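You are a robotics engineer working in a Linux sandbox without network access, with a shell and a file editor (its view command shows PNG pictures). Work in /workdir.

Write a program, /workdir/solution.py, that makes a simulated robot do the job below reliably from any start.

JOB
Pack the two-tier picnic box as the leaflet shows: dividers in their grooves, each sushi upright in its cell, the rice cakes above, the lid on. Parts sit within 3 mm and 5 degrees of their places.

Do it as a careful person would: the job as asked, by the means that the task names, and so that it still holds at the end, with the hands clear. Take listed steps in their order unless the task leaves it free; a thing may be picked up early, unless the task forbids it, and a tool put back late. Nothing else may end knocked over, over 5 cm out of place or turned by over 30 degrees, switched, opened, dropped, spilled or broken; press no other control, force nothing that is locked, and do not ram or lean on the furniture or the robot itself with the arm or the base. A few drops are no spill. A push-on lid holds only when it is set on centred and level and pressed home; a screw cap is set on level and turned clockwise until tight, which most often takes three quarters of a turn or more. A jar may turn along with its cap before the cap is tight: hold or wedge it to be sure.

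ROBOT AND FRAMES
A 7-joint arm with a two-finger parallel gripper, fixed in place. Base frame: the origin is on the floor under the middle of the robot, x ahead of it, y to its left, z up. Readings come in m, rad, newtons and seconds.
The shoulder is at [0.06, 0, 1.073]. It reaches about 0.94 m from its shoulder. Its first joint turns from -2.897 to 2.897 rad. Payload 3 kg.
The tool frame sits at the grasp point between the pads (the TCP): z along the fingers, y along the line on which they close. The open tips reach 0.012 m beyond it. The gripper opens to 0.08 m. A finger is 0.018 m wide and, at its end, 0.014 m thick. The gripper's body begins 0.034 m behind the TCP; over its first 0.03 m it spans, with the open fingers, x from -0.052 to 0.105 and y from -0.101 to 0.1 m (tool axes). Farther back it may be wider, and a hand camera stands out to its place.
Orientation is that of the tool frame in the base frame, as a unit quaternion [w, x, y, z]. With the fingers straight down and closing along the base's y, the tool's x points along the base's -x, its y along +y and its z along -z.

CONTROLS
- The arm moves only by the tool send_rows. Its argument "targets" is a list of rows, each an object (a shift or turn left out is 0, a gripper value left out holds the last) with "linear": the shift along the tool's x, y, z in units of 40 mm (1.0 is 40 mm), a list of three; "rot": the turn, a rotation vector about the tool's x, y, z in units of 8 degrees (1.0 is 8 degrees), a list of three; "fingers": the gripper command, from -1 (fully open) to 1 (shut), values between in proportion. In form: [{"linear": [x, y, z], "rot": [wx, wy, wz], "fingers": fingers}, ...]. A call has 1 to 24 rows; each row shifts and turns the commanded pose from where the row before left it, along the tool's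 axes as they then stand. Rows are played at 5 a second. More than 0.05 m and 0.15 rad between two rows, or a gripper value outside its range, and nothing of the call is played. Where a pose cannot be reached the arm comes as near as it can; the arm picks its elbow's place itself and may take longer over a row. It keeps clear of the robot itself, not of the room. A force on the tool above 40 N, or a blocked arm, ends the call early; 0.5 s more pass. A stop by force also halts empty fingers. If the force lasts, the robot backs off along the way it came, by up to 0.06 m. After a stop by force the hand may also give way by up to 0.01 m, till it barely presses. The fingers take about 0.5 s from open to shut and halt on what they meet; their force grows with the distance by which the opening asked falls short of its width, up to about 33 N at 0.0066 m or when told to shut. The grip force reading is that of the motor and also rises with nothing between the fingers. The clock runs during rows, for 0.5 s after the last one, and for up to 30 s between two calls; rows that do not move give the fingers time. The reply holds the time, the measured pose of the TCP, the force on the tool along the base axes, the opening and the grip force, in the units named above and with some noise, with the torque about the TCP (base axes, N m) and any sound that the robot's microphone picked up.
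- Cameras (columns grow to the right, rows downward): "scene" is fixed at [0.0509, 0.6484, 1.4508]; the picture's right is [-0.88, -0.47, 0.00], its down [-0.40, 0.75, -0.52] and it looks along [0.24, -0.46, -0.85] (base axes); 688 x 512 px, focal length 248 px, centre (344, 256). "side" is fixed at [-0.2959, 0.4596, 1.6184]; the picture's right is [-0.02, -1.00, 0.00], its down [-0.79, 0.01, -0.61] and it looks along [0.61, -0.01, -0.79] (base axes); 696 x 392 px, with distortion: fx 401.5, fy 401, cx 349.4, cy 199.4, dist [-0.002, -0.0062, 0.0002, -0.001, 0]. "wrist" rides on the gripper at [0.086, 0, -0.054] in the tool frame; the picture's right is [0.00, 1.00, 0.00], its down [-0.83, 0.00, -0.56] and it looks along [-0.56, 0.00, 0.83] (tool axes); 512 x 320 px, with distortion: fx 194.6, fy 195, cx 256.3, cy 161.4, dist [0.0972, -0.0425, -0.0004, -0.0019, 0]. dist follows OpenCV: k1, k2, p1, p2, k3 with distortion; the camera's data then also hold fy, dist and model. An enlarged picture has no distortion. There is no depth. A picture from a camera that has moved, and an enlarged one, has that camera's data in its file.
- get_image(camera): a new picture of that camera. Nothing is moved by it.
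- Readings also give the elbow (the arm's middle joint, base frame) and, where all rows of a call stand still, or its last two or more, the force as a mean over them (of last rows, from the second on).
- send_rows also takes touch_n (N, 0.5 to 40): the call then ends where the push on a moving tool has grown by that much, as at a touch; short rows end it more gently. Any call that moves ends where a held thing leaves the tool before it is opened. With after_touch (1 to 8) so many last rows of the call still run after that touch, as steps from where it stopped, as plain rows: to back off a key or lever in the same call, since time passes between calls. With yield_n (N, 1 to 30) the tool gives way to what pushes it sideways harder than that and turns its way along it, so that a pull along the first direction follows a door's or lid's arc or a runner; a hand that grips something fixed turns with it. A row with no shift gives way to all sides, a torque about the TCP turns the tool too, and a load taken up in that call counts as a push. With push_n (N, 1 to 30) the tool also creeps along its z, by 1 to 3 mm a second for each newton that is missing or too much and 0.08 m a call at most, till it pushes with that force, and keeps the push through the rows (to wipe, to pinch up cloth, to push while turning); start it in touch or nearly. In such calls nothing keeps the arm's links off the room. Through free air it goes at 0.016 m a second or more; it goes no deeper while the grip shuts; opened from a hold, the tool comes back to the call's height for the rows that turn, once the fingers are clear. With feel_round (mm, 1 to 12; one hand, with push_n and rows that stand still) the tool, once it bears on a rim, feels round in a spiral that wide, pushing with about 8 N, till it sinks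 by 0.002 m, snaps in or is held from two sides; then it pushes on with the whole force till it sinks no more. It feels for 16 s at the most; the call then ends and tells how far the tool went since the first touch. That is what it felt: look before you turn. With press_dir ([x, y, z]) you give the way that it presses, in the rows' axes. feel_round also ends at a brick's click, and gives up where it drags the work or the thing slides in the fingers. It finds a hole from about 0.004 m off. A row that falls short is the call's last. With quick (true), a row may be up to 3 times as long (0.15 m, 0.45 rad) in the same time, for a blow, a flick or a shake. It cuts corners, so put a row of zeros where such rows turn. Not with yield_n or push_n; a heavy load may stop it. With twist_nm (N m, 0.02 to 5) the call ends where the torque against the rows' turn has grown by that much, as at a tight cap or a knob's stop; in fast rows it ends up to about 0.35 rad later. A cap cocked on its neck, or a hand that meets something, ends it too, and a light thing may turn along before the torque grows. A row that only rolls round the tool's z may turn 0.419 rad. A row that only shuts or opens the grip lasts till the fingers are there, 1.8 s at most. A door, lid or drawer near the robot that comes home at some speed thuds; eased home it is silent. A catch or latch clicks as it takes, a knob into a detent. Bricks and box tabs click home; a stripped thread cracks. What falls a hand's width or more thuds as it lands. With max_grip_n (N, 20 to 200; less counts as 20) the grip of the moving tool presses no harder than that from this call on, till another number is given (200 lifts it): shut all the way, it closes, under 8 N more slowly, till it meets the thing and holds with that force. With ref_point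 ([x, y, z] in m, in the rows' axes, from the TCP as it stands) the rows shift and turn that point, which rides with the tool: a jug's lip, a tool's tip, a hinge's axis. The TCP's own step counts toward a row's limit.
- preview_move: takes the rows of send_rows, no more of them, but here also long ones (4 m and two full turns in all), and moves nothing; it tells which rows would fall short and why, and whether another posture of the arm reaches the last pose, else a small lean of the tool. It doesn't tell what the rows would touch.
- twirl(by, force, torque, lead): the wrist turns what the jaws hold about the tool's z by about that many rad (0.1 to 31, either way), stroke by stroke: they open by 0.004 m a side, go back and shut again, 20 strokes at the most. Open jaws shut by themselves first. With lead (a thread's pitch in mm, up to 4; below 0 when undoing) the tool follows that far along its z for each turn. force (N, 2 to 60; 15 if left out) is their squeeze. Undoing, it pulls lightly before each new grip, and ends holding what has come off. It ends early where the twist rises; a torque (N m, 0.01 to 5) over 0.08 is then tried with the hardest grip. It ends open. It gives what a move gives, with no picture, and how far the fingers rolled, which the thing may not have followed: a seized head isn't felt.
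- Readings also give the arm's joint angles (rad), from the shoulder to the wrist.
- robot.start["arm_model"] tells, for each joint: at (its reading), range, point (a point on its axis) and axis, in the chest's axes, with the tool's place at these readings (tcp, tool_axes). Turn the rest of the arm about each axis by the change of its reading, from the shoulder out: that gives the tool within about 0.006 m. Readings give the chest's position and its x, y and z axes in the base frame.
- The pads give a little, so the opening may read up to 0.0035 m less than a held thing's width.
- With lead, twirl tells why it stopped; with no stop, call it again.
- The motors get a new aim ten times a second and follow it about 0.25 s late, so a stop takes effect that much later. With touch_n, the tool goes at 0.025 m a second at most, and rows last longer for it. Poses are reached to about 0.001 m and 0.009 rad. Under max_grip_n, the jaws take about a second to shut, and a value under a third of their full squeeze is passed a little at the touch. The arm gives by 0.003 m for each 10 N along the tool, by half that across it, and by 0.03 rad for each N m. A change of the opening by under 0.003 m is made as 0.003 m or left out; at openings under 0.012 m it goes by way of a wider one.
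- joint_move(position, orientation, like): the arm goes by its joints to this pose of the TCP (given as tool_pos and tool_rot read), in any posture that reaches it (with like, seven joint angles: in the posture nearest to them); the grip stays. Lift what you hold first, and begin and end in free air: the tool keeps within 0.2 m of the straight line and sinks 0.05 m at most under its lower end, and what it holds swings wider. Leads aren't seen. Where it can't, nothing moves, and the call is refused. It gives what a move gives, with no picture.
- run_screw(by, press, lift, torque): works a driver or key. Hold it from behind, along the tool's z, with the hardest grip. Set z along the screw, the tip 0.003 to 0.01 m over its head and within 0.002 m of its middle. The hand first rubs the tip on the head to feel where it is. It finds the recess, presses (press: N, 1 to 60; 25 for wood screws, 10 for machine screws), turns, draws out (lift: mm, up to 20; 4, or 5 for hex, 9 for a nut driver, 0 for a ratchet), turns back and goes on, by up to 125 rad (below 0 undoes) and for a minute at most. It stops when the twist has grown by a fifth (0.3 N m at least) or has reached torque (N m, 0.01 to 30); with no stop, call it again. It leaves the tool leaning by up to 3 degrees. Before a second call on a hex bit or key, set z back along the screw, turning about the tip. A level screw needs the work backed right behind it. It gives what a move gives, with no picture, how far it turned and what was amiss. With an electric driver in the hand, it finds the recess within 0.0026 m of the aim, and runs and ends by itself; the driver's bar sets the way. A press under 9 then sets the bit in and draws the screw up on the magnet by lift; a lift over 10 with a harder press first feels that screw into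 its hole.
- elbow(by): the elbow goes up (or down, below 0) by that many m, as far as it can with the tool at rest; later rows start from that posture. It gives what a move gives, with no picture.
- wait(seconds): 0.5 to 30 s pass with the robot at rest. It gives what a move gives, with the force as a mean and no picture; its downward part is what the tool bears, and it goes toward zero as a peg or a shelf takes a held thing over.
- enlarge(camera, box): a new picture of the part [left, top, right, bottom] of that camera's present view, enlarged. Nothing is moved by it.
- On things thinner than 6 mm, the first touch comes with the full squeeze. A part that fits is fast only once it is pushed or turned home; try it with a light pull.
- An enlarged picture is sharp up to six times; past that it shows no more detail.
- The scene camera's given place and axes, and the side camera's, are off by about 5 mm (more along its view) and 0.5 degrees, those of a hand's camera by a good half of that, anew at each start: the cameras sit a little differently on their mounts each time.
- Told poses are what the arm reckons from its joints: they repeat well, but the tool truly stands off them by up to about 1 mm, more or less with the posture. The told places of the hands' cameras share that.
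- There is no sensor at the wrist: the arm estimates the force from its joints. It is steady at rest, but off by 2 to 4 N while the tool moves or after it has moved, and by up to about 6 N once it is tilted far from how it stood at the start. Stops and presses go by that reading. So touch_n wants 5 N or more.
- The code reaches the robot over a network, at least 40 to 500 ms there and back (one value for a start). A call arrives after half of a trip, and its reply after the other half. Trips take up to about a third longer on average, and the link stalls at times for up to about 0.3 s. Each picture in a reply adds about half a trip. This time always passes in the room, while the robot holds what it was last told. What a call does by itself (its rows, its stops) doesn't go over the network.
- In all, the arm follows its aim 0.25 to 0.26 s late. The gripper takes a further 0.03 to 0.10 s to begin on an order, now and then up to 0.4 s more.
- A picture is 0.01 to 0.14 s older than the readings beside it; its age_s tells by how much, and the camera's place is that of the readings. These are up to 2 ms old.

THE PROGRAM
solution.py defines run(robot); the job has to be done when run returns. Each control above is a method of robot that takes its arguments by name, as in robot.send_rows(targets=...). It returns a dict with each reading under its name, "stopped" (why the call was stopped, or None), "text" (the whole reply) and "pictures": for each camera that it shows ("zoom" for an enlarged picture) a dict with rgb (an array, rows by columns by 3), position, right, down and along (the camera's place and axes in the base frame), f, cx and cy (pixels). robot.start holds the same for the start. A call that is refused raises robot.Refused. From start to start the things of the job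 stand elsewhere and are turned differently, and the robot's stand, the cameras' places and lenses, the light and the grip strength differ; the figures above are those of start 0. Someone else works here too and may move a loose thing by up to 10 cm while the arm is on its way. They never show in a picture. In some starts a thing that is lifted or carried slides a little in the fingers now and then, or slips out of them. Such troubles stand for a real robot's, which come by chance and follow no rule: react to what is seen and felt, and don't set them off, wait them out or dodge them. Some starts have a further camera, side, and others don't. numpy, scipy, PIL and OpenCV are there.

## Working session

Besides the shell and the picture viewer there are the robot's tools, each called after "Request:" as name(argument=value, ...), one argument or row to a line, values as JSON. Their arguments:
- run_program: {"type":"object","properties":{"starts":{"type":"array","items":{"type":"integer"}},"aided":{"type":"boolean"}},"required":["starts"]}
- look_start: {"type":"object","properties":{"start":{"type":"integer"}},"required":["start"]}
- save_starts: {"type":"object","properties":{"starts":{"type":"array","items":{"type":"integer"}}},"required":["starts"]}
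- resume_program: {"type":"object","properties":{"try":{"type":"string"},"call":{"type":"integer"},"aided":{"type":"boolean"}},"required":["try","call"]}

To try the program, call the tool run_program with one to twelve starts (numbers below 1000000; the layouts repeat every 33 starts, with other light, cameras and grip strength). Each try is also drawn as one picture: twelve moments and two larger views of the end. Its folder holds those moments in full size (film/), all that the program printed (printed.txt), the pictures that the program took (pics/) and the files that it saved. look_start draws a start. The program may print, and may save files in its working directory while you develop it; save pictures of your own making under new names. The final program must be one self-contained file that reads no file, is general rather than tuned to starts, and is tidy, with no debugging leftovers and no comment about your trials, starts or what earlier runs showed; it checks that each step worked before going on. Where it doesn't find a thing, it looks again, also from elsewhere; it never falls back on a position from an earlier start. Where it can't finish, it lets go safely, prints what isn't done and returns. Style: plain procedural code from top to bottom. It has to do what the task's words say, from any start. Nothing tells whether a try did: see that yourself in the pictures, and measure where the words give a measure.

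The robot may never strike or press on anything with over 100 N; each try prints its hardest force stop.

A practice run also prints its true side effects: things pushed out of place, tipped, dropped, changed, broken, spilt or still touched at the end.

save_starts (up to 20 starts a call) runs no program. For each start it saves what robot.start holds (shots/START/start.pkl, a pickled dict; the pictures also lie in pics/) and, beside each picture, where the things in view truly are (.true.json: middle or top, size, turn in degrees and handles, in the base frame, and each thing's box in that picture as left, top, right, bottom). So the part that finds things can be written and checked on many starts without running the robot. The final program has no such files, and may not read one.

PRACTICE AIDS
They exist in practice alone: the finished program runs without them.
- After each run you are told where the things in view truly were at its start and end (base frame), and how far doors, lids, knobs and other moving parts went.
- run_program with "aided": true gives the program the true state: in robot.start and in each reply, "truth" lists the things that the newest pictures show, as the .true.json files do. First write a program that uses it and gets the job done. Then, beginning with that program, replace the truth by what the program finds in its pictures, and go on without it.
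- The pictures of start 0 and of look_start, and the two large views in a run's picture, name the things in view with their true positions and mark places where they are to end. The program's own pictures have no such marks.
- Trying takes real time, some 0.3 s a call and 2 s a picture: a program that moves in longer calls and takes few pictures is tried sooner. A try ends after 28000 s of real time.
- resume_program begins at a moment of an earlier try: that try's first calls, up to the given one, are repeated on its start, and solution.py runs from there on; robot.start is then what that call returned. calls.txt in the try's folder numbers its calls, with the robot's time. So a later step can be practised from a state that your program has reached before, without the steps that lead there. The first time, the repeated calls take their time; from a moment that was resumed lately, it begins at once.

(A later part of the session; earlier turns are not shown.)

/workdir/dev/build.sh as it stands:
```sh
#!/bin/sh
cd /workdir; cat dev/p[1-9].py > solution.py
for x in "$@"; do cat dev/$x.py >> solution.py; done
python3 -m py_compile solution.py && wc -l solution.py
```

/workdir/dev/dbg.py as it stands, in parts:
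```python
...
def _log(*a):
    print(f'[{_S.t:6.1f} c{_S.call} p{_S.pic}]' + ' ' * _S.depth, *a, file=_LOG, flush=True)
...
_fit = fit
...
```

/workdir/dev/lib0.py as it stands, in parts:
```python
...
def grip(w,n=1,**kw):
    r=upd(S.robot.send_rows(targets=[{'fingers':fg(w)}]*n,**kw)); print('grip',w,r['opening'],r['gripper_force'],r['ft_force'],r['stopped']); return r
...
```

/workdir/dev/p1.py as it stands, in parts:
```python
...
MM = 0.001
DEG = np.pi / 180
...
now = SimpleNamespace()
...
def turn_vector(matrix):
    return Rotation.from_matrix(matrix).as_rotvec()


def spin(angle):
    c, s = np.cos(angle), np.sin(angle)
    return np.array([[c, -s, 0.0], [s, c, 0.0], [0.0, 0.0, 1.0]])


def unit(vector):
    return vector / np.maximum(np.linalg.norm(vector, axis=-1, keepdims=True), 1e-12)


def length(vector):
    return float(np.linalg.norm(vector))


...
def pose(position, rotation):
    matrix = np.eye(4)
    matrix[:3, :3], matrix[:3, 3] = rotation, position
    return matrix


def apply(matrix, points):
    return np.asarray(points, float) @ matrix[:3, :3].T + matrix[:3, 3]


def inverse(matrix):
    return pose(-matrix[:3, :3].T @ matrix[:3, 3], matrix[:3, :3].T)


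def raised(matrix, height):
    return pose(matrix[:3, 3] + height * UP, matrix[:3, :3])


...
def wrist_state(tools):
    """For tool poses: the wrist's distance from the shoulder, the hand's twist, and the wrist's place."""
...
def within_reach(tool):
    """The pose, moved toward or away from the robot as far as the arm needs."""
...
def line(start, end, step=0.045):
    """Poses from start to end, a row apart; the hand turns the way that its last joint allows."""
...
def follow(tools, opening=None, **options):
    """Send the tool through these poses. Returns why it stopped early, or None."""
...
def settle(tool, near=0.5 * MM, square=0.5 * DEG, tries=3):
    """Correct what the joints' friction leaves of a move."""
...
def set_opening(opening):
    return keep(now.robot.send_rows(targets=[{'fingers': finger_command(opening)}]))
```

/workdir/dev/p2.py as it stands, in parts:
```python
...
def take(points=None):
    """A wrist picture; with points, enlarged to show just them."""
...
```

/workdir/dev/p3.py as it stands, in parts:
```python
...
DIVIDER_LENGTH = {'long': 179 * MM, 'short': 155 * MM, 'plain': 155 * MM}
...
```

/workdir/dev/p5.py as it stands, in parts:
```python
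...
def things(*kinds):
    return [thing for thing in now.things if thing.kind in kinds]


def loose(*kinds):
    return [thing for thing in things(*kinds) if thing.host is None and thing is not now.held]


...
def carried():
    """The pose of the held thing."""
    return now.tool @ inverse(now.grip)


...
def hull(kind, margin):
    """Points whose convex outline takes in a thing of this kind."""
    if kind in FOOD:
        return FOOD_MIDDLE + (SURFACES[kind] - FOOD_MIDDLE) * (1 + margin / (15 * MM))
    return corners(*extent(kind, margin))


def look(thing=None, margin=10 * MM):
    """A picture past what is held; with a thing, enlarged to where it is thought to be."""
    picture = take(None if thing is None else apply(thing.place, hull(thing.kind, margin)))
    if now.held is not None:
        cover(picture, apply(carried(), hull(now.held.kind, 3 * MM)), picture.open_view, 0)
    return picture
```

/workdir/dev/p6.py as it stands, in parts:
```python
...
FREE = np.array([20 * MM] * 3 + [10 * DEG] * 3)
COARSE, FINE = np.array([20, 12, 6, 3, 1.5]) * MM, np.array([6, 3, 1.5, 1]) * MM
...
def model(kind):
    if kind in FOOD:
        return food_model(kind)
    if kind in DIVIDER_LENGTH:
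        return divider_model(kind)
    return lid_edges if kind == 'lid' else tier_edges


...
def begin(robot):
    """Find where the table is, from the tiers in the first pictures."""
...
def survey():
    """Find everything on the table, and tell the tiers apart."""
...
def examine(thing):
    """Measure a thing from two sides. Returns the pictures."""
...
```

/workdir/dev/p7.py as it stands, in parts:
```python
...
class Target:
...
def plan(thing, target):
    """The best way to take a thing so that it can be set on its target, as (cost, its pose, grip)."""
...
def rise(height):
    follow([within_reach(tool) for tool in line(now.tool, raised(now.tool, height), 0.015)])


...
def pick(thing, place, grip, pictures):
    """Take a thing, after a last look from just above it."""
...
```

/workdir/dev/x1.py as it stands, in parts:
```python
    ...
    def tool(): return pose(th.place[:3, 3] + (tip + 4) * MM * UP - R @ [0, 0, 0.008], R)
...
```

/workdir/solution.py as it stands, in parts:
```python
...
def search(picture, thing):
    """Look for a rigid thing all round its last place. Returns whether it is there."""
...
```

```bash
cd /workdir && for s in 16 2 46 42; do echo "== $s"; grep -hE "TRIAL|CARRY|SOUND" runs/017_start$s/log.txt | sed 's/^\[[^]]*\] *//' | python3 -c "
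import sys,re
for l in sys.stdin:
    l=l.strip()
    if l.startswith('CARRY'):
        g=re.findall(r'\[(\d+) p(\d+) (\S+) x(\S+) z(\S+) r(\S+) (\S+)\]',l)
        print(' '.join(l.split()[1:4]), 't'+g[0][0], 'p'+g[0][1], g[0][6], ' | '.join((f'{q[3]},{q[4]},{q[5]}' if float(q[2])>.3 else 'gone '+q[6]) for q in g))
    else: print('      ', ' '.join(l.split()[1:5]), l.split()[-1])
"; done
```

```text
== 16
pink fresh OK t126 p34 39.8/1.4 0.0,-2.2,-1 | -0.4,-2.5,-1 | 0.1,-2.2,-1 | -0.4,-2.5,-0 | -0.0,-2.2,-1
pink dented OK t191 p39 39.1/1.9 -1.2,-2.9,-1 | -1.6,-3.2,-2 | -1.3,-2.8,-2 | -1.5,-3.4,-2 | -1.4,-2.8,-2
       pink 39 11 dent 39.1/2.1(39.1/1.1)
green fresh OK t231 p47 38.8/2.3 0.3,-1.2,1 | -0.2,-0.9,1 | 0.0,-1.0,1 | -0.1,-0.9,1 | 0.1,-1.0,1
green dented OK t296 p52 37.1/1.6 0.1,-1.2,1 | -0.3,-0.9,1 | 0.4,-1.4,1 | -0.2,-1.0,1 | 0.4,-1.4,1
       green 38 11 dent 37.7/3.0(37.1/1.5)
pink fresh OK t343 p63 39.4/1.0 1.1,-4.1,8 | -0.7,-0.7,3 | 0.9,-3.9,8 | -0.8,-0.3,2 | 0.7,-3.7,8
       pink 39 21 none 39.8/3.5(39.1/1.8)
plum fresh OK t476 p71 29.9/2.3 0.4,-2.1,0 | 0.1,-1.7,-0 | 0.5,-2.2,0 | 0.2,-1.7,-0 | 0.5,-2.2,0
plum dented OK t542 p76 29.9/0.9 -1.6,-2.3,-0 | -1.8,-1.9,-1 | -2.2,-2.0,-0 | -2.0,-1.8,-1 | -1.4,-2.5,-0
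       plum 29.5 11 dent 24.8/12.4(29.9/0.5)
salmon fresh OK t589 p87 30.6/1.4 -2.5,-0.9,2 | -2.5,-0.8,2 | -2.4,-1.0,2 | -2.4,-0.9,2 | -2.4,-1.1,3
salmon dented OK t658 p92 30.3/0.9 -2.5,-1.7,2 | -2.8,-1.3,2 | -2.6,-1.6,2 | -2.9,-1.3,2 | -2.7,-1.5,2
       salmon 30.0 11 dent 30.6/1.0(30.3/0.7)
egg fresh OK t694 p100 30.6/1.1 -0.3,-0.5,2 | -0.6,-0.3,2 | -0.5,-0.5,2 | -0.6,-0.2,2 | -0.5,-0.5,2
egg dented OK t732 p105 28.9/1.8 -0.9,-0.4,2 | -0.9,-0.4,2 | -0.8,-0.5,2 | -0.9,-0.4,2 | -0.9,-0.4,2
       egg 30.5 5 dent 29.2/1.3(28.9/1.6)
tuna fresh OK t772 p113 30.3/1.6 -1.1,-1.8,2 | -1.8,-1.4,3 | -0.6,-2.8,4 | -1.8,-1.4,2 | -0.9,-2.1,2
tuna dented LOST t807 p118 29.6/1.8 -1.8,-3.0,2 | -3.2,-1.6,2 | -2.0,-2.6,2 | -3.2,-1.4,2 | gone 29.2/0.0
       tuna 29.5 4 dent 30.3/5.0(29.6/1.6)
cucumber fresh OK t841 p126 30.6/1.5 1.0,-1.0,-1 | 1.0,-2.1,-2 | 1.0,-2.2,-2 | 1.0,-2.1,-2 | 1.0,-2.2,-2
cucumber dented OK t877 p131 29.9/1.0 0.9,-0.4,-1 | 1.0,-0.3,-2 | 0.8,-0.3,-2 | 0.9,-0.3,-2 | 0.8,-0.4,-2
       cucumber 30.0 4 dent 30.6/0.5(29.9/0.7)
tuna fresh OK t918 p139 29.9/1.4 -0.7,-1.4,3 | -0.9,-1.5,4 | -0.6,-1.7,3 | -0.9,-1.5,4 | -0.5,-1.8,3
tuna dented OK t953 p144 29.9/1.2 -2.1,-1.7,2 | -2.2,-1.6,2 | -2.0,-1.7,1 | -2.2,-1.8,2 | -1.7,-2.0,2
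       tuna 29.5 4 dent 30.3/0.8(29.9/1.2)
== 2
pink fresh OK t82 p23 39.4/1.9 0.8,-0.0,0 | 0.4,-0.2,0 | 1.0,0.0,0 | 0.3,-0.2,1 | 0.8,0.1,0
       pink 39 21 none 38.9/2.3(38.5/1.9)
pink fresh OK t207 p31 39.2/1.9 0.5,-3.5,8 | -0.9,0.5,-0 | 0.6,-3.2,7 | -1.0,-0.1,2 | 0.5,-2.2,4
pink dented OK t264 p36 37.4/1.5 0.9,-3.4,9 | 0.1,0.3,2 | 1.0,-3.5,9 | -0.1,-0.1,3 | 1.0,-3.5,9
       pink 39 10 dent 37.4/1.5(37.4/1.5)
green fresh OK t308 p47 38.7/2.2 0.2,-0.1,1 | -0.7,0.4,1 | 0.4,-0.3,0 | -0.7,0.4,2 | 0.3,-0.2,0
       green 38 21 none 38.5/1.8(38.7/9.2)
tuna fresh OK t441 p56 30.1/1.9 -0.4,0.5,3 | -0.3,1.0,1 | -0.4,0.3,4 | -0.4,1.7,-2 | -0.5,0.3,4
tuna dented OK t476 p61 29.5/0.1 -0.3,0.7,3 | -0.3,2.4,-3 | -0.2,0.4,4 | -0.3,2.3,-3 | -0.3,0.6,4
       tuna 29.5 5 dent 29.3/0.1(29.5/0.5)
egg fresh OK t510 p69 31.0/0.5 0.5,0.9,1 | 0.2,0.7,3 | 0.6,0.8,2 | 0.4,0.6,3 | 0.7,0.8,1
egg dented OK t538 p74 28.8/1.3 1.5,1.3,1 | 1.4,0.7,4 | 1.6,1.0,2 | 1.4,0.8,4 | 1.8,0.9,2
       egg 30.5 3 dent 28.8/1.6(28.8/1.3)
salmon fresh OK t574 p82 30.2/1.1 -0.8,1.0,2 | -0.7,1.2,1 | -0.7,0.9,2 | -0.8,1.3,0 | -0.7,0.7,2
salmon dented OK t609 p87 28.4/1.1 -1.0,1.0,2 | -0.9,1.1,1 | -1.0,0.8,2 | -0.9,1.1,1 | -0.9,0.7,2
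       salmon 30.0 5 dent 28.4/1.1(28.4/1.9)
egg fresh OK t644 p95 30.4/1.5 0.1,1.6,-4 | -0.3,0.2,3 | -0.2,1.0,-0 | -0.2,0.2,3 | -0.1,0.9,0
egg dented OK t671 p100 30.4/0.5 0.7,0.7,1 | 0.7,0.1,3 | 0.9,0.6,1 | 0.7,0.1,4 | 1.0,0.6,1
       egg 30.5 3 dent 30.4/0.9(30.4/0.3)
cucumber fresh OK t703 p108 30.6/1.8 0.7,-0.8,-1 | 0.2,-0.6,-1 | 0.4,-0.7,-1 | -0.2,-0.7,-1 | 0.1,-0.9,-1
cucumber dented OK t781 p113 30.1/0.2 -0.6,-0.1,-1 | -0.3,-0.3,-1 | -0.7,-0.1,-1 | -1.0,0.0,-1 | -0.7,-0.2,-1
       cucumber 30.0 15 dent 30.1/0.1(30.1/0.6)
plum fresh OK t827 p124 29.2/1.9 0.5,-0.3,-0 | 0.6,-0.3,-1 | 0.8,-0.6,-0 | 0.6,-0.1,-1 | 0.7,-0.6,-0
plum dented LOST t862 p129 30.8/0.1 gone 30.8/0.1
       plum 29.5 5 dent 28.3/3.4(30.8/0.1)
tuna fresh OK t884 p133 27.9/4.3 0.8,0.9,-0 | 0.9,-0.5,4 | 0.9,0.7,0 | 1.1,-0.2,3 | 0.9,0.6,0
tuna dented OK t926 p138 29.7/0.6 1.7,1.9,-1 | 2.1,0.0,5 | 2.1,0.9,1 | 2.0,0.3,5 | 2.1,1.1,1
       tuna 29.5 7 dent 29.7/1.0(29.7/0.5)
== 46
green fresh OK t98 p26 38.7/2.1 0.6,0.1,-1 | -0.2,0.4,1 | 0.8,-0.1,-1 | -0.2,0.4,1 | 0.8,-0.1,-1
green dented OK t206 p31 38.5/1.0 1.1,-0.1,0 | 0.3,-2.0,1 | 1.3,-2.4,0 | 0.3,-2.0,1 | 1.3,-2.5,0
       green 38 21 dent 38.5/0.4(38.5/1.0)
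green fresh OK t244 p39 38.7/2.4 -0.6,0.2,-0 | -1.0,0.3,0 | -0.7,0.2,-0 | -1.0,0.3,0 | -0.6,0.2,-0
green dented OK t304 p44 38.2/0.9 -1.2,-0.6,-1 | -1.8,-0.4,-0 | -1.3,-0.6,-1 | -1.7,-0.5,-0 | -1.3,-0.6,-1
       green 38 10 dent 38.5/1.2(38.2/0.8)
pink fresh OK t342 p52 39.5/1.8 2.1,-5.1,11 | 1.1,-0.9,2 | 2.3,-5.1,11 | 1.1,-0.9,2 | 2.4,-4.7,10
       pink 39 21 none 39.0/8.1(37.5/18.7)
pink fresh OK t474 p60 39.5/1.1 0.5,-3.7,7 | -1.1,-0.3,2 | 0.4,-3.8,7 | -1.2,-0.1,2 | 0.5,-3.7,7
       pink 39 21 none 38.2/1.7!(38.0/1.4)
cucumber fresh OK t607 p68 30.5/1.8 1.6,-0.0,-1 | 0.7,1.1,-2 | 1.6,-0.0,-0 | 0.7,1.1,-2 | 1.6,-0.0,-0
cucumber dented OK t649 p73 28.5/2.0 2.3,0.4,-0 | 1.7,1.4,-2 | 2.3,0.5,-0 | 1.7,1.3,-2 | 2.3,0.4,-0
       cucumber 30.0 6 dent 28.8/1.9(28.5/2.0)
tuna fresh OK t686 p81 30.2/1.0 -0.4,0.5,2 | -0.7,0.8,1 | -0.3,0.4,2 | -1.7,-0.4,2 | -1.3,-0.7,2
tuna dented OK t720 p86 29.7/0.8 -1.1,0.8,2 | -1.4,0.9,2 | -1.1,0.7,1 | -1.4,0.8,2 | -1.1,0.7,1
       tuna 29.5 4 dent 30.0/0.0!(29.7/0.8)
salmon fresh OK t759 p94 30.2/1.8 -0.6,2.0,-1 | -0.3,0.6,4 | -0.7,2.3,-2 | -0.4,0.6,4 | -0.7,2.3,-2
salmon dented OK t784 p99 30.0/0.4 1.4,2.5,0 | 1.6,1.0,5 | 1.3,2.8,-1 | 1.6,1.0,5 | 1.2,2.9,-1
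       salmon 30.0 2 dent 30.0/0.6(30.0/0.3)
tuna fresh OK t820 p107 29.5/2.6 0.6,1.2,0 | -0.1,1.0,2 | 0.1,1.2,1 | -0.1,1.0,2 | 0.1,1.2,1
tuna dented LOST t853 p112 29.7/0.6 0.3,1.2,1 | 0.1,0.9,3 | gone 29.5/0.0
       tuna 29.5 4 dent 29.7/0.5(29.7/0.8)
cucumber fresh OK t882 p118 30.5/1.7 2.1,0.5,-2 | 1.7,0.7,-2 | 2.0,-0.0,-0 | 1.7,0.7,-2 | 2.0,-0.1,-0
cucumber dented OK t912 p123 30.2/1.1 3.6,1.4,-1 | 3.7,1.3,-1 | 3.6,0.9,0 | 3.7,0.8,0 | 3.8,0.8,0
       cucumber 30.0 3 dent 27.0/18.8(30.2/0.7)
plum fresh OK t950 p131 29.7/2.5 0.8,0.1,-1 | 0.8,0.1,-1 | 0.7,0.2,-1 | 0.9,0.1,-1 | 0.7,0.2,-1
plum dented OK t982 p136 29.7/0.9 0.5,-0.0,-2 | 0.4,-0.5,-1 | 0.6,-0.6,-1 | 0.5,-0.5,-1 | 0.5,-0.6,-1
       plum 29.5 4 dent 29.7/1.5(29.7/1.0)
salmon fresh OK t1020 p144 30.5/1.9 0.2,2.0,0 | 0.2,0.8,4 | -0.0,2.3,-1 | 0.3,0.6,4 | -0.0,2.3,-1
salmon dented OK t1053 p149 29.0/2.3 0.9,1.7,1 | 0.7,0.8,4 | 0.7,2.0,0 | 0.8,0.7,5 | 0.7,1.9,0
       salmon 30.0 4 dent 29.3/2.0!(29.0/1.6)
egg fresh OK t1089 p157 30.5/2.0 0.0,1.1,-0 | -0.6,1.2,1 | -0.3,1.2,0 | -0.6,1.3,1 | -0.3,1.2,0
egg dented OK t1113 p162 29.3/1.6 0.9,1.1,1 | 0.7,1.1,2 | 0.9,1.1,1 | 0.7,1.1,2 | 0.9,1.1,1
       egg 30.5 2 dent 29.5/2.3(29.3/1.6)
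== 42
green fresh OK t96 p26 38.6/2.4 -0.2,-0.4,-1 | -0.7,-0.2,0 | -0.4,-0.3,0 | -0.5,-0.3,0 | -0.4,-0.3,0
green dented OK t166 p31 37.0/1.8 -0.2,-0.5,-1 | -1.1,-0.5,0 | -0.5,-0.7,-0 | -0.8,-0.6,-0 | -0.5,-0.8,-0
       green 38 13 dent 37.3/1.5!(37.0/1.6)
pink fresh OK t200 p39 39.1/1.5 0.6,-0.1,1 | 1.3,-0.6,0 | 0.8,-0.1,1 | 1.3,-0.6,0 | 0.9,-0.2,1
       pink 39 21 none 39.1/0.5(39.1/0.8)
pink fresh OK t323 p47 38.9/1.5 -0.7,-0.2,-1 | -1.3,0.2,-1 | -0.4,-0.7,-0 | -1.4,0.3,-1 | -0.5,-0.7,-0
       pink 39 21 none 38.2/1.1!(38.2/1.4)
green fresh OK t445 p55 38.6/2.1 0.5,-0.6,-1 | 0.6,-0.7,-1 | 0.6,-0.6,-1 | 0.6,-0.7,-1 | 0.7,-0.6,-1
green dented OK t475 p60 38.2/0.4 1.4,-0.5,-1 | 1.6,-0.9,-1 | 1.3,-0.5,-1 | 1.6,-0.9,-1 | 1.4,-0.6,-1
       green 38 4 dent 38.2/1.2(38.2/0.6)
tuna fresh OK t511 p68 29.9/0.5 1.2,-0.2,5 | 0.5,1.0,3 | 1.2,-0.4,6 | 0.6,1.0,3 | 1.1,-0.1,6
tuna dented OK t534 p73 29.4/0.4 1.0,-0.3,5 | 0.3,1.0,3 | 1.0,-0.4,6 | 0.4,1.0,3 | 0.9,-0.2,5
       tuna 29.5 2 dent 24.6/17.0(29.4/0.9)
egg fresh OK t570 p81 30.4/1.1 -1.0,1.1,1 | -1.1,1.1,1 | -1.2,1.1,1 | -1.1,1.1,1 | -1.2,1.0,2
       egg 30.5 21 none 29.9/1.8!(30.1/1.6)
cucumber fresh OK t695 p89 30.4/1.6 2.2,0.4,1 | 1.9,1.4,-1 | 2.4,1.1,-1 | 1.9,1.4,-1 | 2.4,1.1,-1
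cucumber dented LOST t773 p94 31.3/0.0 gone 31.3/0.0
       cucumber 30.0 15 dent 28.3/2.0(31.3/0.1)
tuna fresh OK t798 p98 29.2/3.0 -0.3,-0.4,3 | -1.1,0.9,1 | -0.6,-0.3,3 | -1.1,0.8,1 | -0.6,-0.1,3
tuna dented OK t837 p103 29.4/0.7 0.2,-0.5,3 | -0.6,0.4,3 | 0.2,-0.6,4 | -0.6,0.4,3 | 0.2,-0.6,3
       tuna 29.5 6 dent 29.4/0.8(29.4/0.7)
salmon fresh OK t874 p111 30.6/1.6 0.6,0.3,3 | 0.4,0.3,3 | 0.2,0.7,3 | 0.3,0.3,4 | 0.5,0.3,3
       salmon 30.0 21 none 30.1/2.2(30.1/2.0)
egg fresh OK t997 p119 30.4/1.7 -1.0,0.9,1 | -1.1,1.2,0 | -1.0,0.8,1 | -1.1,1.2,0 | -1.0,0.8,1
       egg 30.5 21 none 29.7/1.9!(29.7/2.2)
cucumber fresh OK t1122 p127 30.1/1.9 1.9,0.3,-0 | 1.5,0.7,-1 | 2.4,0.0,-1 | 1.5,0.7,-1 | 2.5,0.0,-1
cucumber dented OK t1150 p132 29.9/0.3 2.7,0.2,-0 | 2.7,0.3,-1 | 2.5,0.3,0 | 2.7,0.3,-1 | 2.5,0.3,-0
       cucumber 30.0 3 dent 29.9/0.4(29.9/0.8)
salmon fresh OK t1184 p140 30.4/1.7 -1.0,0.9,1 | -1.2,0.9,2 | -0.9,0.9,1 | -1.2,0.9,2 | -0.9,0.9,1
salmon dented LOST t1261 p145 30.4/0.6 -0.8,0.9,1 | -0.9,0.8,2 | -0.7,0.9,1 | -0.9,0.8,2 | gone 30.4/0.0
       salmon 30.0 14 dent 30.4/0.5(30.4/0.4)
plum fresh OK t1295 p153 28.8/3.1 1.8,0.1,-0 | 1.7,0.3,-1 | 1.6,0.4,-1 | 1.7,0.3,-1 | 1.6,0.3,-1
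plum dented OK t1330 p158 29.7/0.5 2.9,-0.1,-0 | 2.9,0.3,-1 | 2.9,0.0,-1 | 2.9,0.3,-1 | 3.0,-0.2,-0
       plum 29.5 5 dent 29.7/0.7(29.7/0.8)
```

```bash
cd /workdir
cat > dev/x5.py <<'EOF'

def _cycles(th, n):
    pictures = examine(th); _, place, grip = plan(th, Target(None, th.place))
    if grip is None: return 0
    pick(th, place, grip, pictures); T = th.place @ grip.tool; out = []
    toward = unit((now.shoulder - T[:3, 3]) * [1, 1, 0]); up = raised(T, 0.075)
    away = pose(up[:3, 3] + 0.15 * toward, spin(-0.5 * np.sign(wrist_state(T)[1] - 0.8)) @ up[:3, :3])
    for i in range(n):
        t0 = _S.t; s = follow(line(now.tool, up, 0.02))
        for k, g in enumerate((away, up, away, up)):
            s = s or follow([within_reach(t) for t in line(now.tool, g, 0.028)])
            if s: break
        if s or now.opening < 2 * MM:
            _log('DROP', th.kind, i, 'seg', k, f'after {_S.t - t0:.1f}', now.opening, now.squeeze, s and s[:50]); look(); rise(0.08); look(); now.held = None; return i + 1
        p = take(apply(carried(), hull(th.kind, 10 * MM)))
        pl, sh = _fit([p], model(th.kind), carried(), [3 * MM, 0.3 * MM, 3 * MM, 0, 5 * DEG, 0.5 * DEG] if th.kind in DIVIDER_LENGTH else FREE / 4, np.r_[10 * MM, FINE])
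        d = inverse(carried()) @ pl; tr = min((t for t in _S.truth if th.kind in t['name']), key=lambda t: length(np.array(t['centre']) - now.tool[:3, 3]), default=None)
        out.append(f"{d[0,3]*1e3:.1f},{d[2,3]*1e3:.1f},{turn_vector(d[:3,:3])[1]/DEG:.0f}" + (f"/{(tr['centre'][2]-now.tool[2,3])*1e3:.0f},{tr['tilt']}" if tr else ''))
        follow(line(now.tool, raised(T, 0.03), 0.02)); settle(raised(T, 0.025)); follow(line(now.tool, T, 0.005), touch_n=10)
        set_opening(grip.wide); follow(line(now.tool, T, 0.005)); set_opening(0)
        if i % 10 == 9: _log('CYC', th.kind, *out); out = []
    set_opening(grip.wide); now.held = None; rise(0.06); _log('CYC', th.kind, *out)
    return n
def _exp(robot):
    begin(robot); survey(); left = 30
    for th in loose('short', 'plain'):
        try:
            if left > 0: left -= _cycles(th, left)
        except Trouble as e: _log('DROP?', e); now.held = None; rise(0.05)
    for _ in range(2):
        try: _cycles(things('lid')[0], 10)
        except Trouble as e: _log('DROP?', e); now.held = None; rise(0.05)
_run = _exp
EOF
dev/build.sh dbg x5
```

```text
1822 solution.py
```

Request:
run_program(
  starts=[16,2,46,42],
  aided=true,
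)

```text
start 16: the program ran to its end; ended at 760 s after 481 calls; force stops 0; side effects: none; picture: runs/018_start16/film.png
truly, at the start (base frame, m): lower tier middle [0.654, 0.442, 0.767], turned -45.0 degrees; upper tier middle [0.87, 0.279, 0.765], turned -39.0 degrees; picnic box lid middle [0.512, 0.629, 0.754], turned 33.0 degrees; long notched divider middle [0.569, 0.356, 0.756], turned -45.0 degrees; long notched divider middle [0.549, 0.336, 0.756], turned -45.0 degrees; short notched divider middle [0.529, 0.317, 0.756], turned -45.0 degrees; short notched divider middle [0.509, 0.297, 0.756], turned -45.0 degrees; plain divider middle [0.489, 0.277, 0.756], turned -45.0 degrees; salmon sushi middle [0.177, 0.63, 0.756], turned -155.0 degrees; salmon sushi middle [0.329, 0.394, 0.754], turned -41.0 degrees; tuna sushi middle [0.189, 0.677, 0.754], turned -64.0 degrees; tuna sushi middle [0.306, 0.603, 0.764], turned -27.0 degrees; egg sushi middle [0.318, 0.741, 0.754], turned 178.0 degrees; egg sushi middle [0.295, 0.453, 0.754], turned -145.0 degrees; cucumber roll middle [0.399, 0.362, 0.759], turned 17.0 degrees; cucumber roll middle [0.248, 0.715, 0.753], turned -10.0 degrees
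truly, at the end (base frame, m): lower tier middle [0.654, 0.442, 0.767], turned -45.0 degrees; upper tier middle [0.87, 0.279, 0.765], turned -39.0 degrees; picnic box lid middle [0.481, 0.689, 0.754], turned 33.0 degrees; long notched divider middle [0.569, 0.356, 0.756], turned -45.0 degrees; long notched divider middle [0.549, 0.336, 0.756], turned -45.0 degrees; short notched divider middle [0.53, 0.315, 0.756], turned -45.0 degrees; short notched divider middle [0.509, 0.297, 0.756], turned -45.0 degrees; plain divider middle [0.489, 0.277, 0.756], turned -45.0 degrees; salmon sushi middle [0.177, 0.63, 0.756], turned -155.0 degrees; salmon sushi middle [0.329, 0.394, 0.754], turned -41.0 degrees; tuna sushi middle [0.189, 0.677, 0.754], turned -64.0 degrees; tuna sushi middle [0.306, 0.603, 0.764], turned -27.0 degrees; egg sushi middle [0.318, 0.741, 0.754], turned 178.0 degrees; egg sushi middle [0.295, 0.453, 0.754], turned -145.0 degrees; cucumber roll middle [0.399, 0.362, 0.759], turned 17.0 degrees; cucumber roll middle [0.248, 0.715, 0.753], turned -10.0 degrees

start 2: the program ran to its end; ended at 921 s after 638 calls; force stops 1, the hardest at 40 N; side effects: none; picture: runs/018_start2/film.png
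truly, at the start (base frame, m): lower tier middle [0.664, 0.496, 0.767], turned -46.0 degrees; upper tier middle [0.866, 0.295, 0.765], turned 41.0 degrees; picnic box lid middle [0.469, 0.657, 0.754], turned -33.0 degrees; long notched divider middle [0.569, 0.356, 0.756], turned -45.0 degrees; long notched divider middle [0.549, 0.337, 0.756], turned -45.0 degrees; short notched divider middle [0.529, 0.317, 0.756], turned -45.0 degrees; short notched divider middle [0.509, 0.297, 0.756], turned -45.0 degrees; plain divider middle [0.489, 0.277, 0.756], turned -45.0 degrees; salmon sushi middle [0.221, 0.541, 0.758], turned 75.0 degrees; salmon sushi middle [0.432, 0.474, 0.764], turned -161.0 degrees; tuna sushi middle [0.175, 0.617, 0.754], turned 145.0 degrees; tuna sushi middle [0.635, 0.351, 0.756], turned 79.0 degrees; egg sushi middle [0.321, 0.398, 0.754], turned -116.0 degrees; egg sushi middle [0.399, 0.413, 0.764], turned 165.0 degrees; cucumber roll middle [0.234, 0.76, 0.753], turned -53.0 degrees; cucumber roll middle [0.345, 0.515, 0.763], turned -36.0 degrees
truly, at the end (base frame, m): lower tier middle [0.664, 0.496, 0.767], turned -46.0 degrees; upper tier middle [0.866, 0.295, 0.765], turned 41.0 degrees; picnic box lid middle [0.47, 0.66, 0.754], turned -33.0 degrees; long notched divider middle [0.569, 0.356, 0.756], turned -45.0 degrees; long notched divider middle [0.549, 0.337, 0.756], turned -45.0 degrees; short notched divider middle [0.527, 0.319, 0.756], turned -45.0 degrees; short notched divider middle [0.509, 0.297, 0.756], turned -45.0 degrees; plain divider middle [0.489, 0.277, 0.756], turned -45.0 degrees; salmon sushi middle [0.221, 0.541, 0.758], turned 75.0 degrees; salmon sushi middle [0.432, 0.474, 0.764], turned -161.0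 degrees; tuna sushi middle [0.175, 0.617, 0.754], turned 145.0 degrees; tuna sushi middle [0.635, 0.351, 0.756], turned 79.0 degrees; egg sushi middle [0.321, 0.398, 0.754], turned -116.0 degrees; egg sushi middle [0.399, 0.413, 0.764], turned 165.0 degrees; cucumber roll middle [0.234, 0.76, 0.753], turned -53.0 degrees; cucumber roll middle [0.345, 0.515, 0.763], turned -36.0 degrees

start 46: the program ran to its end; ended at 731 s after 476 calls; force stops 0; side effects: none; picture: runs/018_start46/film.png
truly, at the start (base frame, m): lower tier middle [0.619, 0.336, 0.767], turned -45.0 degrees; upper tier middle [0.821, 0.166, 0.765], turned -44.0 degrees; picnic box lid middle [0.453, 0.523, 0.754], turned -47.0 degrees; long notched divider middle [0.533, 0.25, 0.756], turned -45.0 degrees; long notched divider middle [0.513, 0.231, 0.756], turned -45.0 degrees; short notched divider middle [0.494, 0.211, 0.756], turned -45.0 degrees; short notched divider middle [0.474, 0.191, 0.756], turned -45.0 degrees; plain divider middle [0.454, 0.171, 0.756], turned -45.0 degrees; salmon sushi middle [0.234, 0.638, 0.754], turned 150.0 degrees; salmon sushi middle [0.388, 0.397, 0.764], turned -165.0 degrees; tuna sushi middle [0.238, 0.37, 0.754], turned -125.0 degrees; tuna sushi middle [0.36, 0.326, 0.764], turned -88.0 degrees; egg sushi middle [0.41, 0.716, 0.754], turned -7.0 degrees; egg sushi middle [0.173, 0.584, 0.754], turned -149.0 degrees; cucumber roll middle [0.294, 0.502, 0.763], turned 65.0 degrees; cucumber roll middle [0.349, 0.238, 0.753], turned 178.0 degrees
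truly, at the end (base frame, m): lower tier middle [0.619, 0.336, 0.767], turned -45.0 degrees; upper tier middle [0.821, 0.166, 0.765], turned -44.0 degrees; picnic box lid middle [0.453, 0.523, 0.754], turned -47.0 degrees; long notched divider middle [0.533, 0.25, 0.756], turned -45.0 degrees; long notched divider middle [0.513, 0.231, 0.756], turned -45.0 degrees; short notched divider middle [0.497, 0.208, 0.756], turned -45.0 degrees; short notched divider middle [0.474, 0.191, 0.756], turned -45.0 degrees; plain divider middle [0.454, 0.171, 0.756], turned -45.0 degrees; salmon sushi middle [0.234, 0.638, 0.754], turned 150.0 degrees; salmon sushi middle [0.388, 0.397, 0.764], turned -165.0 degrees; tuna sushi middle [0.238, 0.37, 0.754], turned -125.0 degrees; tuna sushi middle [0.36, 0.326, 0.764], turned -88.0 degrees; egg sushi middle [0.41, 0.716, 0.754], turned -7.0 degrees; egg sushi middle [0.173, 0.584, 0.754], turned -149.0 degrees; cucumber roll middle [0.294, 0.502, 0.763], turned 65.0 degrees; cucumber roll middle [0.349, 0.238, 0.753], turned 178.0 degrees

start 42: the program ran to its end; ended at 862 s after 599 calls; force stops 0; side effects: none; picture: runs/018_start42/film.png
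truly, at the start (base frame, m): lower tier middle [0.583, 0.3, 0.767], turned -45.0 degrees; upper tier middle [0.793, 0.154, 0.765], turned -44.0 degrees; picnic box lid middle [0.417, 0.488, 0.754], turned -47.0 degrees; long notched divider middle [0.498, 0.215, 0.756], turned -45.0 degrees; long notched divider middle [0.478, 0.195, 0.756], turned -45.0 degrees; short notched divider middle [0.458, 0.175, 0.756], turned -45.0 degrees; short notched divider middle [0.438, 0.155, 0.756], turned -45.0 degrees; plain divider middle [0.419, 0.136, 0.756], turned -45.0 degrees; salmon sushi middle [0.307, 0.598, 0.754], turned 50.0 degrees; salmon sushi middle [0.144, 0.537, 0.754], turned -29.0 degrees; tuna sushi middle [0.388, 0.33, 0.764], turned -78.0 degrees; tuna sushi middle [0.204, 0.318, 0.754], turned 44.0 degrees; egg sushi middle [0.248, 0.481, 0.764], turned -165.0 degrees; egg sushi middle [0.286, 0.229, 0.754], turned -164.0 degrees; cucumber roll middle [0.3, 0.416, 0.763], turned 30.0 degrees; cucumber roll middle [0.134, 0.38, 0.753], turned 104.0 degrees
truly, at the end (base frame, m): lower tier middle [0.583, 0.3, 0.767], turned -45.0 degrees; upper tier middle [0.793, 0.154, 0.765], turned -44.0 degrees; picnic box lid middle [0.379, 0.42, 0.779], turned -64.0 degrees; long notched divider middle [0.498, 0.215, 0.756], turned -45.0 degrees; long notched divider middle [0.478, 0.195, 0.756], turned -45.0 degrees; short notched divider middle [0.456, 0.177, 0.756], turned -45.0 degrees; short notched divider middle [0.438, 0.155, 0.756], turned -45.0 degrees; plain divider middle [0.419, 0.136, 0.756], turned -45.0 degrees; salmon sushi middle [0.307, 0.598, 0.754], turned 50.0 degrees; salmon sushi middle [0.144, 0.537, 0.754], turned -29.0 degrees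; tuna sushi middle [0.388, 0.33, 0.764], turned -78.0 degrees; tuna sushi middle [0.204, 0.318, 0.754], turned 44.0 degrees; egg sushi middle [0.248, 0.481, 0.764], turned -165.0 degrees; egg sushi middle [0.286, 0.229, 0.754], turned -164.0 degrees; cucumber roll middle [0.3, 0.416, 0.763], turned 30.0 degrees; cucumber roll middle [0.134, 0.38, 0.753], turned 104.0 degrees
```

```bash
cd /workdir && for s in 16 2 46 42; do echo "== $s"; grep -hE "CYC|DROP|SOUND|TROUBLE" runs/018_start$s/log.txt | cut -c1-260; done
```

```text
== 16
[ 319.9 c202 p42] CYC short 1.2,-0.3,-0/-14,1 0.2,-0.7,7/-7,0 0.9,-1.8,5/-11,1 1.9,0.1,2/-11,1 1.9,0.4,2/-10,0 1.8,-0.5,-0/-14,0 0.9,-0.2,6/-7,0 2.0,0.7,1/-11,1 2.0,-0.0,1/-11,0 2.0,-0.4,1/-13,0
[ 522.5 c333 p52] CYC short 2.3,-0.9,2/-14,1 1.3,-1.5,5/-10,0 1.6,0.3,1/-11,0 2.6,-0.6,-1/-15,1 2.2,-0.5,-0/-13,0 0.9,-0.9,6/-9,1 1.3,-2.5,5/-10,0 2.4,-0.5,1/-12,1 0.8,-1.1,6/-9,1 2.8,-0.9,1/-14,1
[ 724.6 c464 p62] CYC short 0.8,-0.9,6/-8,0 1.4,-2.1,5/-11,0 2.1,0.2,2/-11,0 1.1,-1.6,5/-10,0 2.0,0.1,1/-12,1 1.9,-0.4,-0/-15,1 1.8,0.4,1/-11,1 2.4,0.2,1/-11,0 1.9,0.1,1/-11,0 2.2,0.5,1/-11,0
[ 727.6 c466 p62] CYC short
[ 744.9 c474 p65]  pick TROUBLE the lid piece is not where it was
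[ 744.9 c474 p65] DROP? the lid piece is not where it was
[ 754.5 c480 p68]  examine TROUBLE the lid part is not where it was
[ 754.5 c480 p68] DROP? the lid part is not where it was
== 2
[ 268.9 c181 p32] CYC short -0.3,1.5,0/-12,0 -0.2,0.4,0/-14,0 0.2,0.9,0/-12,0 -0.0,2.1,0/-11,0 0.1,1.8,0/-11,0 0.3,1.7,-0/-11,0 0.6,1.6,0/-12,1 0.6,2.1,0/-11,0 0.1,-0.2,0/-14,0 1.0,3.8,0/-8,0
[ 464.3 c320 p42] CYC short 1.8,2.5,0/-11,0 0.9,1.7,1/-11,1 0.9,1.6,-0/-12,0 1.4,2.6,0/-11,1 2.7,2.3,0/-11,0 2.2,2.3,-0/-11,0 0.8,1.6,0/-11,0 0.3,1.0,0/-12,0 0.5,1.8,0/-11,0 0.8,2.1,0/-11,0
[ 659.8 c458 p52] CYC short 0.7,1.9,0/-11,1 -1.0,-0.8,1/-15,0 -0.8,2.0,0/-11,0 -0.6,2.2,0/-11,1 -0.3,1.2,0/-13,1 -0.5,0.8,0/-13,0 -0.6,1.9,-0/-11,0 -1.3,2.0,0/-11,1 -2.3,1.5,-0/-11,0 -2.9,1.6,-0/-11,1
[ 662.6 c460 p52] CYC short
[ 705.0 c489 p57] DROP lid 1 seg 0 after 1.8 0.0 24.3 stopped in row 6: the held thing left the tool; th
[ 918.6 c636 p73] CYC lid 0.0,-0.1,0/-9,0 0.3,0.4,0/-8,0 -0.9,0.8,-0/-8,0 -0.9,-0.5,-0/-9,0 -1.4,0.3,-0/-9,1 -1.4,0.7,0/-8,0 -1.5,-0.3,-0/-9,0 -1.8,0.4,-0/-8,0 -1.1,0.0,0/-8,0 -1.0,-4.6,3/-13,3
[ 921.4 c638 p73] CYC lid
== 46
[ 296.2 c189 p34] CYC short -0.3,1.8,1/-12,0 -0.2,1.6,1/-12,0 -0.2,0.2,2/-15,0 -0.2,3.1,0/-10,0 -0.1,1.8,1/-11,0 -0.6,0.0,2/-15,0 -0.1,-0.1,2/-15,0 0.4,1.4,1/-13,0 0.5,2.0,1/-12,0 2.0,3.6,1/-9,0
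[ 495.9 c319 p44] CYC short 1.6,1.5,1/-12,1 1.8,-0.3,3/-15,0 2.2,2.0,1/-12,0 3.9,1.6,1/-13,1 2.3,2.3,1/-12,0 2.5,1.5,1/-13,1 3.8,2.0,1/-11,0 4.3,2.3,1/-12,0 3.9,2.5,1/-12,0 2.0,1.5,1/-13,1
[ 705.7 c456 p54] CYC short 3.9,2.5,1/-11,0 2.6,1.4,2/-13,0 2.5,1.7,1/-12,1 2.5,2.4,1/-11,0 1.9,0.0,3/-15,1 3.1,1.4,2/-13,1 3.5,2.0,1/-11,1 2.1,1.4,1/-13,0 3.4,1.9,1/-11,0 2.1,-0.1,3/-15,1
[ 708.8 c458 p54] CYC short
[ 719.1 c466 p54]   travel TROUBLE the arm does not get to its pose
[ 719.1 c466 p54]  examine TROUBLE the arm does not get to its pose
[ 719.1 c466 p54] DROP? the arm does not get to its pose
[ 728.8 c475 p54]   travel TROUBLE the arm does not get to its pose
[ 728.8 c475 p54]  examine TROUBLE the arm does not get to its pose
[ 728.8 c475 p54] DROP? the arm does not get to its pose
== 42
[ 278.5 c191 p35] CYC short 0.2,0.9,-1/-11,0 1.3,0.7,1/-12,0 1.4,0.5,0/-11,0 1.5,0.6,0/-11,0 1.7,0.3,1/-11,0 1.7,0.4,1/-12,0 2.1,-0.0,-1/-15,0 0.8,0.8,2/-9,0 1.3,0.4,0/-11,1 1.0,0.4,-0/-10,1
[ 461.8 c319 p45] CYC short 0.7,0.8,-0/-11,1 0.6,0.9,-0/-11,0 0.5,0.7,-0/-11,0 -0.1,1.0,-0/-11,0 -0.2,0.9,-0/-11,0 -0.0,1.1,0/-10,0 0.1,1.1,-0/-11,0 -0.3,1.2,-0/-11,1 0.2,0.1,-1/-14,0 0.5,1.2,0/-9,0
[ 646.9 c449 p55] CYC short 0.9,0.2,-1/-14,0 0.9,1.1,1/-10,0 0.4,0.7,0/-11,0 -0.3,0.9,-0/-11,0 -0.3,0.9,-0/-10,0 0.2,1.1,-0/-11,0 -0.6,0.7,-0/-11,1 -0.7,0.1,-1/-13,1 -0.9,1.2,-0/-10,0 -1.9,0.7,-0/-11,0
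[ 649.7 c451 p55] CYC short
[ 795.0 c551 p65] DROP lid 6 seg 0 after 4.5 0.0 29.1 stopped in row 7: the held thing left the tool; th
[ 860.4 c598 p83]   travel TROUBLE the arm does not get to its pose
[ 860.4 c598 p83]  examine TROUBLE the arm does not get to its pose
[ 860.4 c598 p83] DROP? the arm does not get to its pose
```

```bash
cd /workdir
sed -n '/^_run = run/,$p' runs/014_start0/solution.py | tail -n +9 | head -60; ls runs/014_start0; head -c 1500 runs/014_start0/log.txt | tail -c 600; for s in 46 42; do grep -B3 -A3 "does not get" runs/018_start$s/log.txt | head -14 | cut -c1-200; done; sed -n '/CYC short$/,$p' runs/018_start16/log.txt | cut -c1-200
```

```text
calls.txt
film
film.png
log.txt
pics
printed.txt
recs.pkl
solution.py
 is not None)
    ~~~~~~~~~~^^^^^^^^^^^^^^^^^^^^^^^^^^^^^^^^^^^^^^^^^^^^^^^^^^^^^^^^^^^^^^^^^^^^^^^^^^^^^^^^^^^^^^^^^^^^^^^^^^
  File "solution.py", line 1089, in look_round
    now.views.append(look())
                     ~~~~^^
  File "solution.py", line 1000, in look
    picture = take(None if thing is None else apply(thing.place, hull(thing.kind, margin)))
  File "solution.py", line 345, in take
    keep(reply)
    ~~~~^^^^^^^
  File "solution.py", line 103, in keep
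    w, x, y, z = reply['tool_rot']
                 ~~~~~^^^^^^^^^^^^
KeyError: 'tool_rot'

[   6.3 c4 p2] END real 9 cpu 1
[ 702.7 c453 p54] STOP send_rows 8 {'touch_n': 10} stopped in row 8: the force on the tool changed by as much as was asked; the commanded pose now lies on the ro F [-0.7  0.4  2.2]
[ 705.7 c456 p54] CYC short 3.9,2.5,1/-11,0 2.6,1.4,2/-13,0 2.5,1.7,1/-12,1 2.5,2.4,1/-11,0 1.9,0.0,3/-15,1 3.1,1.4,2/-13,1 3.5,2.0,1/-11,1 2.1,1.4,1/-13,0 3.4,1.9,1/-11,0 2.1,-0.1,3/-15,1
[ 708.8 c458 p54] CYC short
[ 719.1 c466 p54]   travel TROUBLE the arm does not get to its pose
[ 719.1 c466 p54]  examine TROUBLE the arm does not get to its pose
[ 719.1 c466 p54] DROP? the arm does not get to its pose
[ 728.8 c475 p54]   travel TROUBLE the arm does not get to its pose
[ 728.8 c475 p54]  examine TROUBLE the arm does not get to its pose
[ 728.8 c475 p54] DROP? the arm does not get to its pose
[ 730.7 c476 p54] END real 928 cpu 6
[ 795.0 c551 p65] DROP lid 6 seg 0 after 4.5 0.0 29.1 stopped in row 7: the held thing left the tool; th
[ 803.9 c558 p69]  fit examine lid share 0.03 d[ 5.3  1.8 -0. ] r[-0.   0.   2.4] ERR[ 34.2  70.5 -25.8] tilt15 dyaw19.5
[ 803.9 c559 p70]  search -> False (2.8s)
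[ 860.4 c598 p83]   travel TROUBLE the arm does not get to its pose
[ 860.4 c598 p83]  examine TROUBLE the arm does not get to its pose
[ 860.4 c598 p83] DROP? the arm does not get to its pose
[ 861.5 c599 p83] END real 1134 cpu 11
[ 727.6 c466 p62] CYC short
[ 738.2 c471 p64]  fit examine lid share 0.78 d[-0.1  0.9  0. ] r[0.  0.  0.4] ERR[-2.3 -0.6 -1.6] tilt0 dyaw-0.1
[ 738.2 c471 p64] plan -> 0.4 lean 0 at [-15.   0.  24.] worldlean 0 (0.0s)
[ 744.9 c474 p65]  fit pick lid share 0.00 d[ 0. -0.  0.] r[ 0. -0. -0.] ERR[ 28.7 -60.6  -1.6] tilt0 dyaw-0.1
[ 744.9 c474 p65]  pick TROUBLE the lid piece is not where it was
[ 744.9 c474 p65] DROP? the lid piece is not where it was
[ 754.5 c479 p67]  fit examine lid share 0.13 d[ 7.2 -4.2  0. ] r[0.  0.  0.2] ERR[ 37.1 -60.2  -1.6] tilt0 dyaw0.0
[ 754.5 c480 p68]  search -> True (2.7s)
[ 754.5 c480 p68]  examine TROUBLE the lid part is not where it was
[ 754.5 c480 p68] DROP? the lid part is not where it was
[ 759.8 c481 p68] END real 948 cpu 10
```

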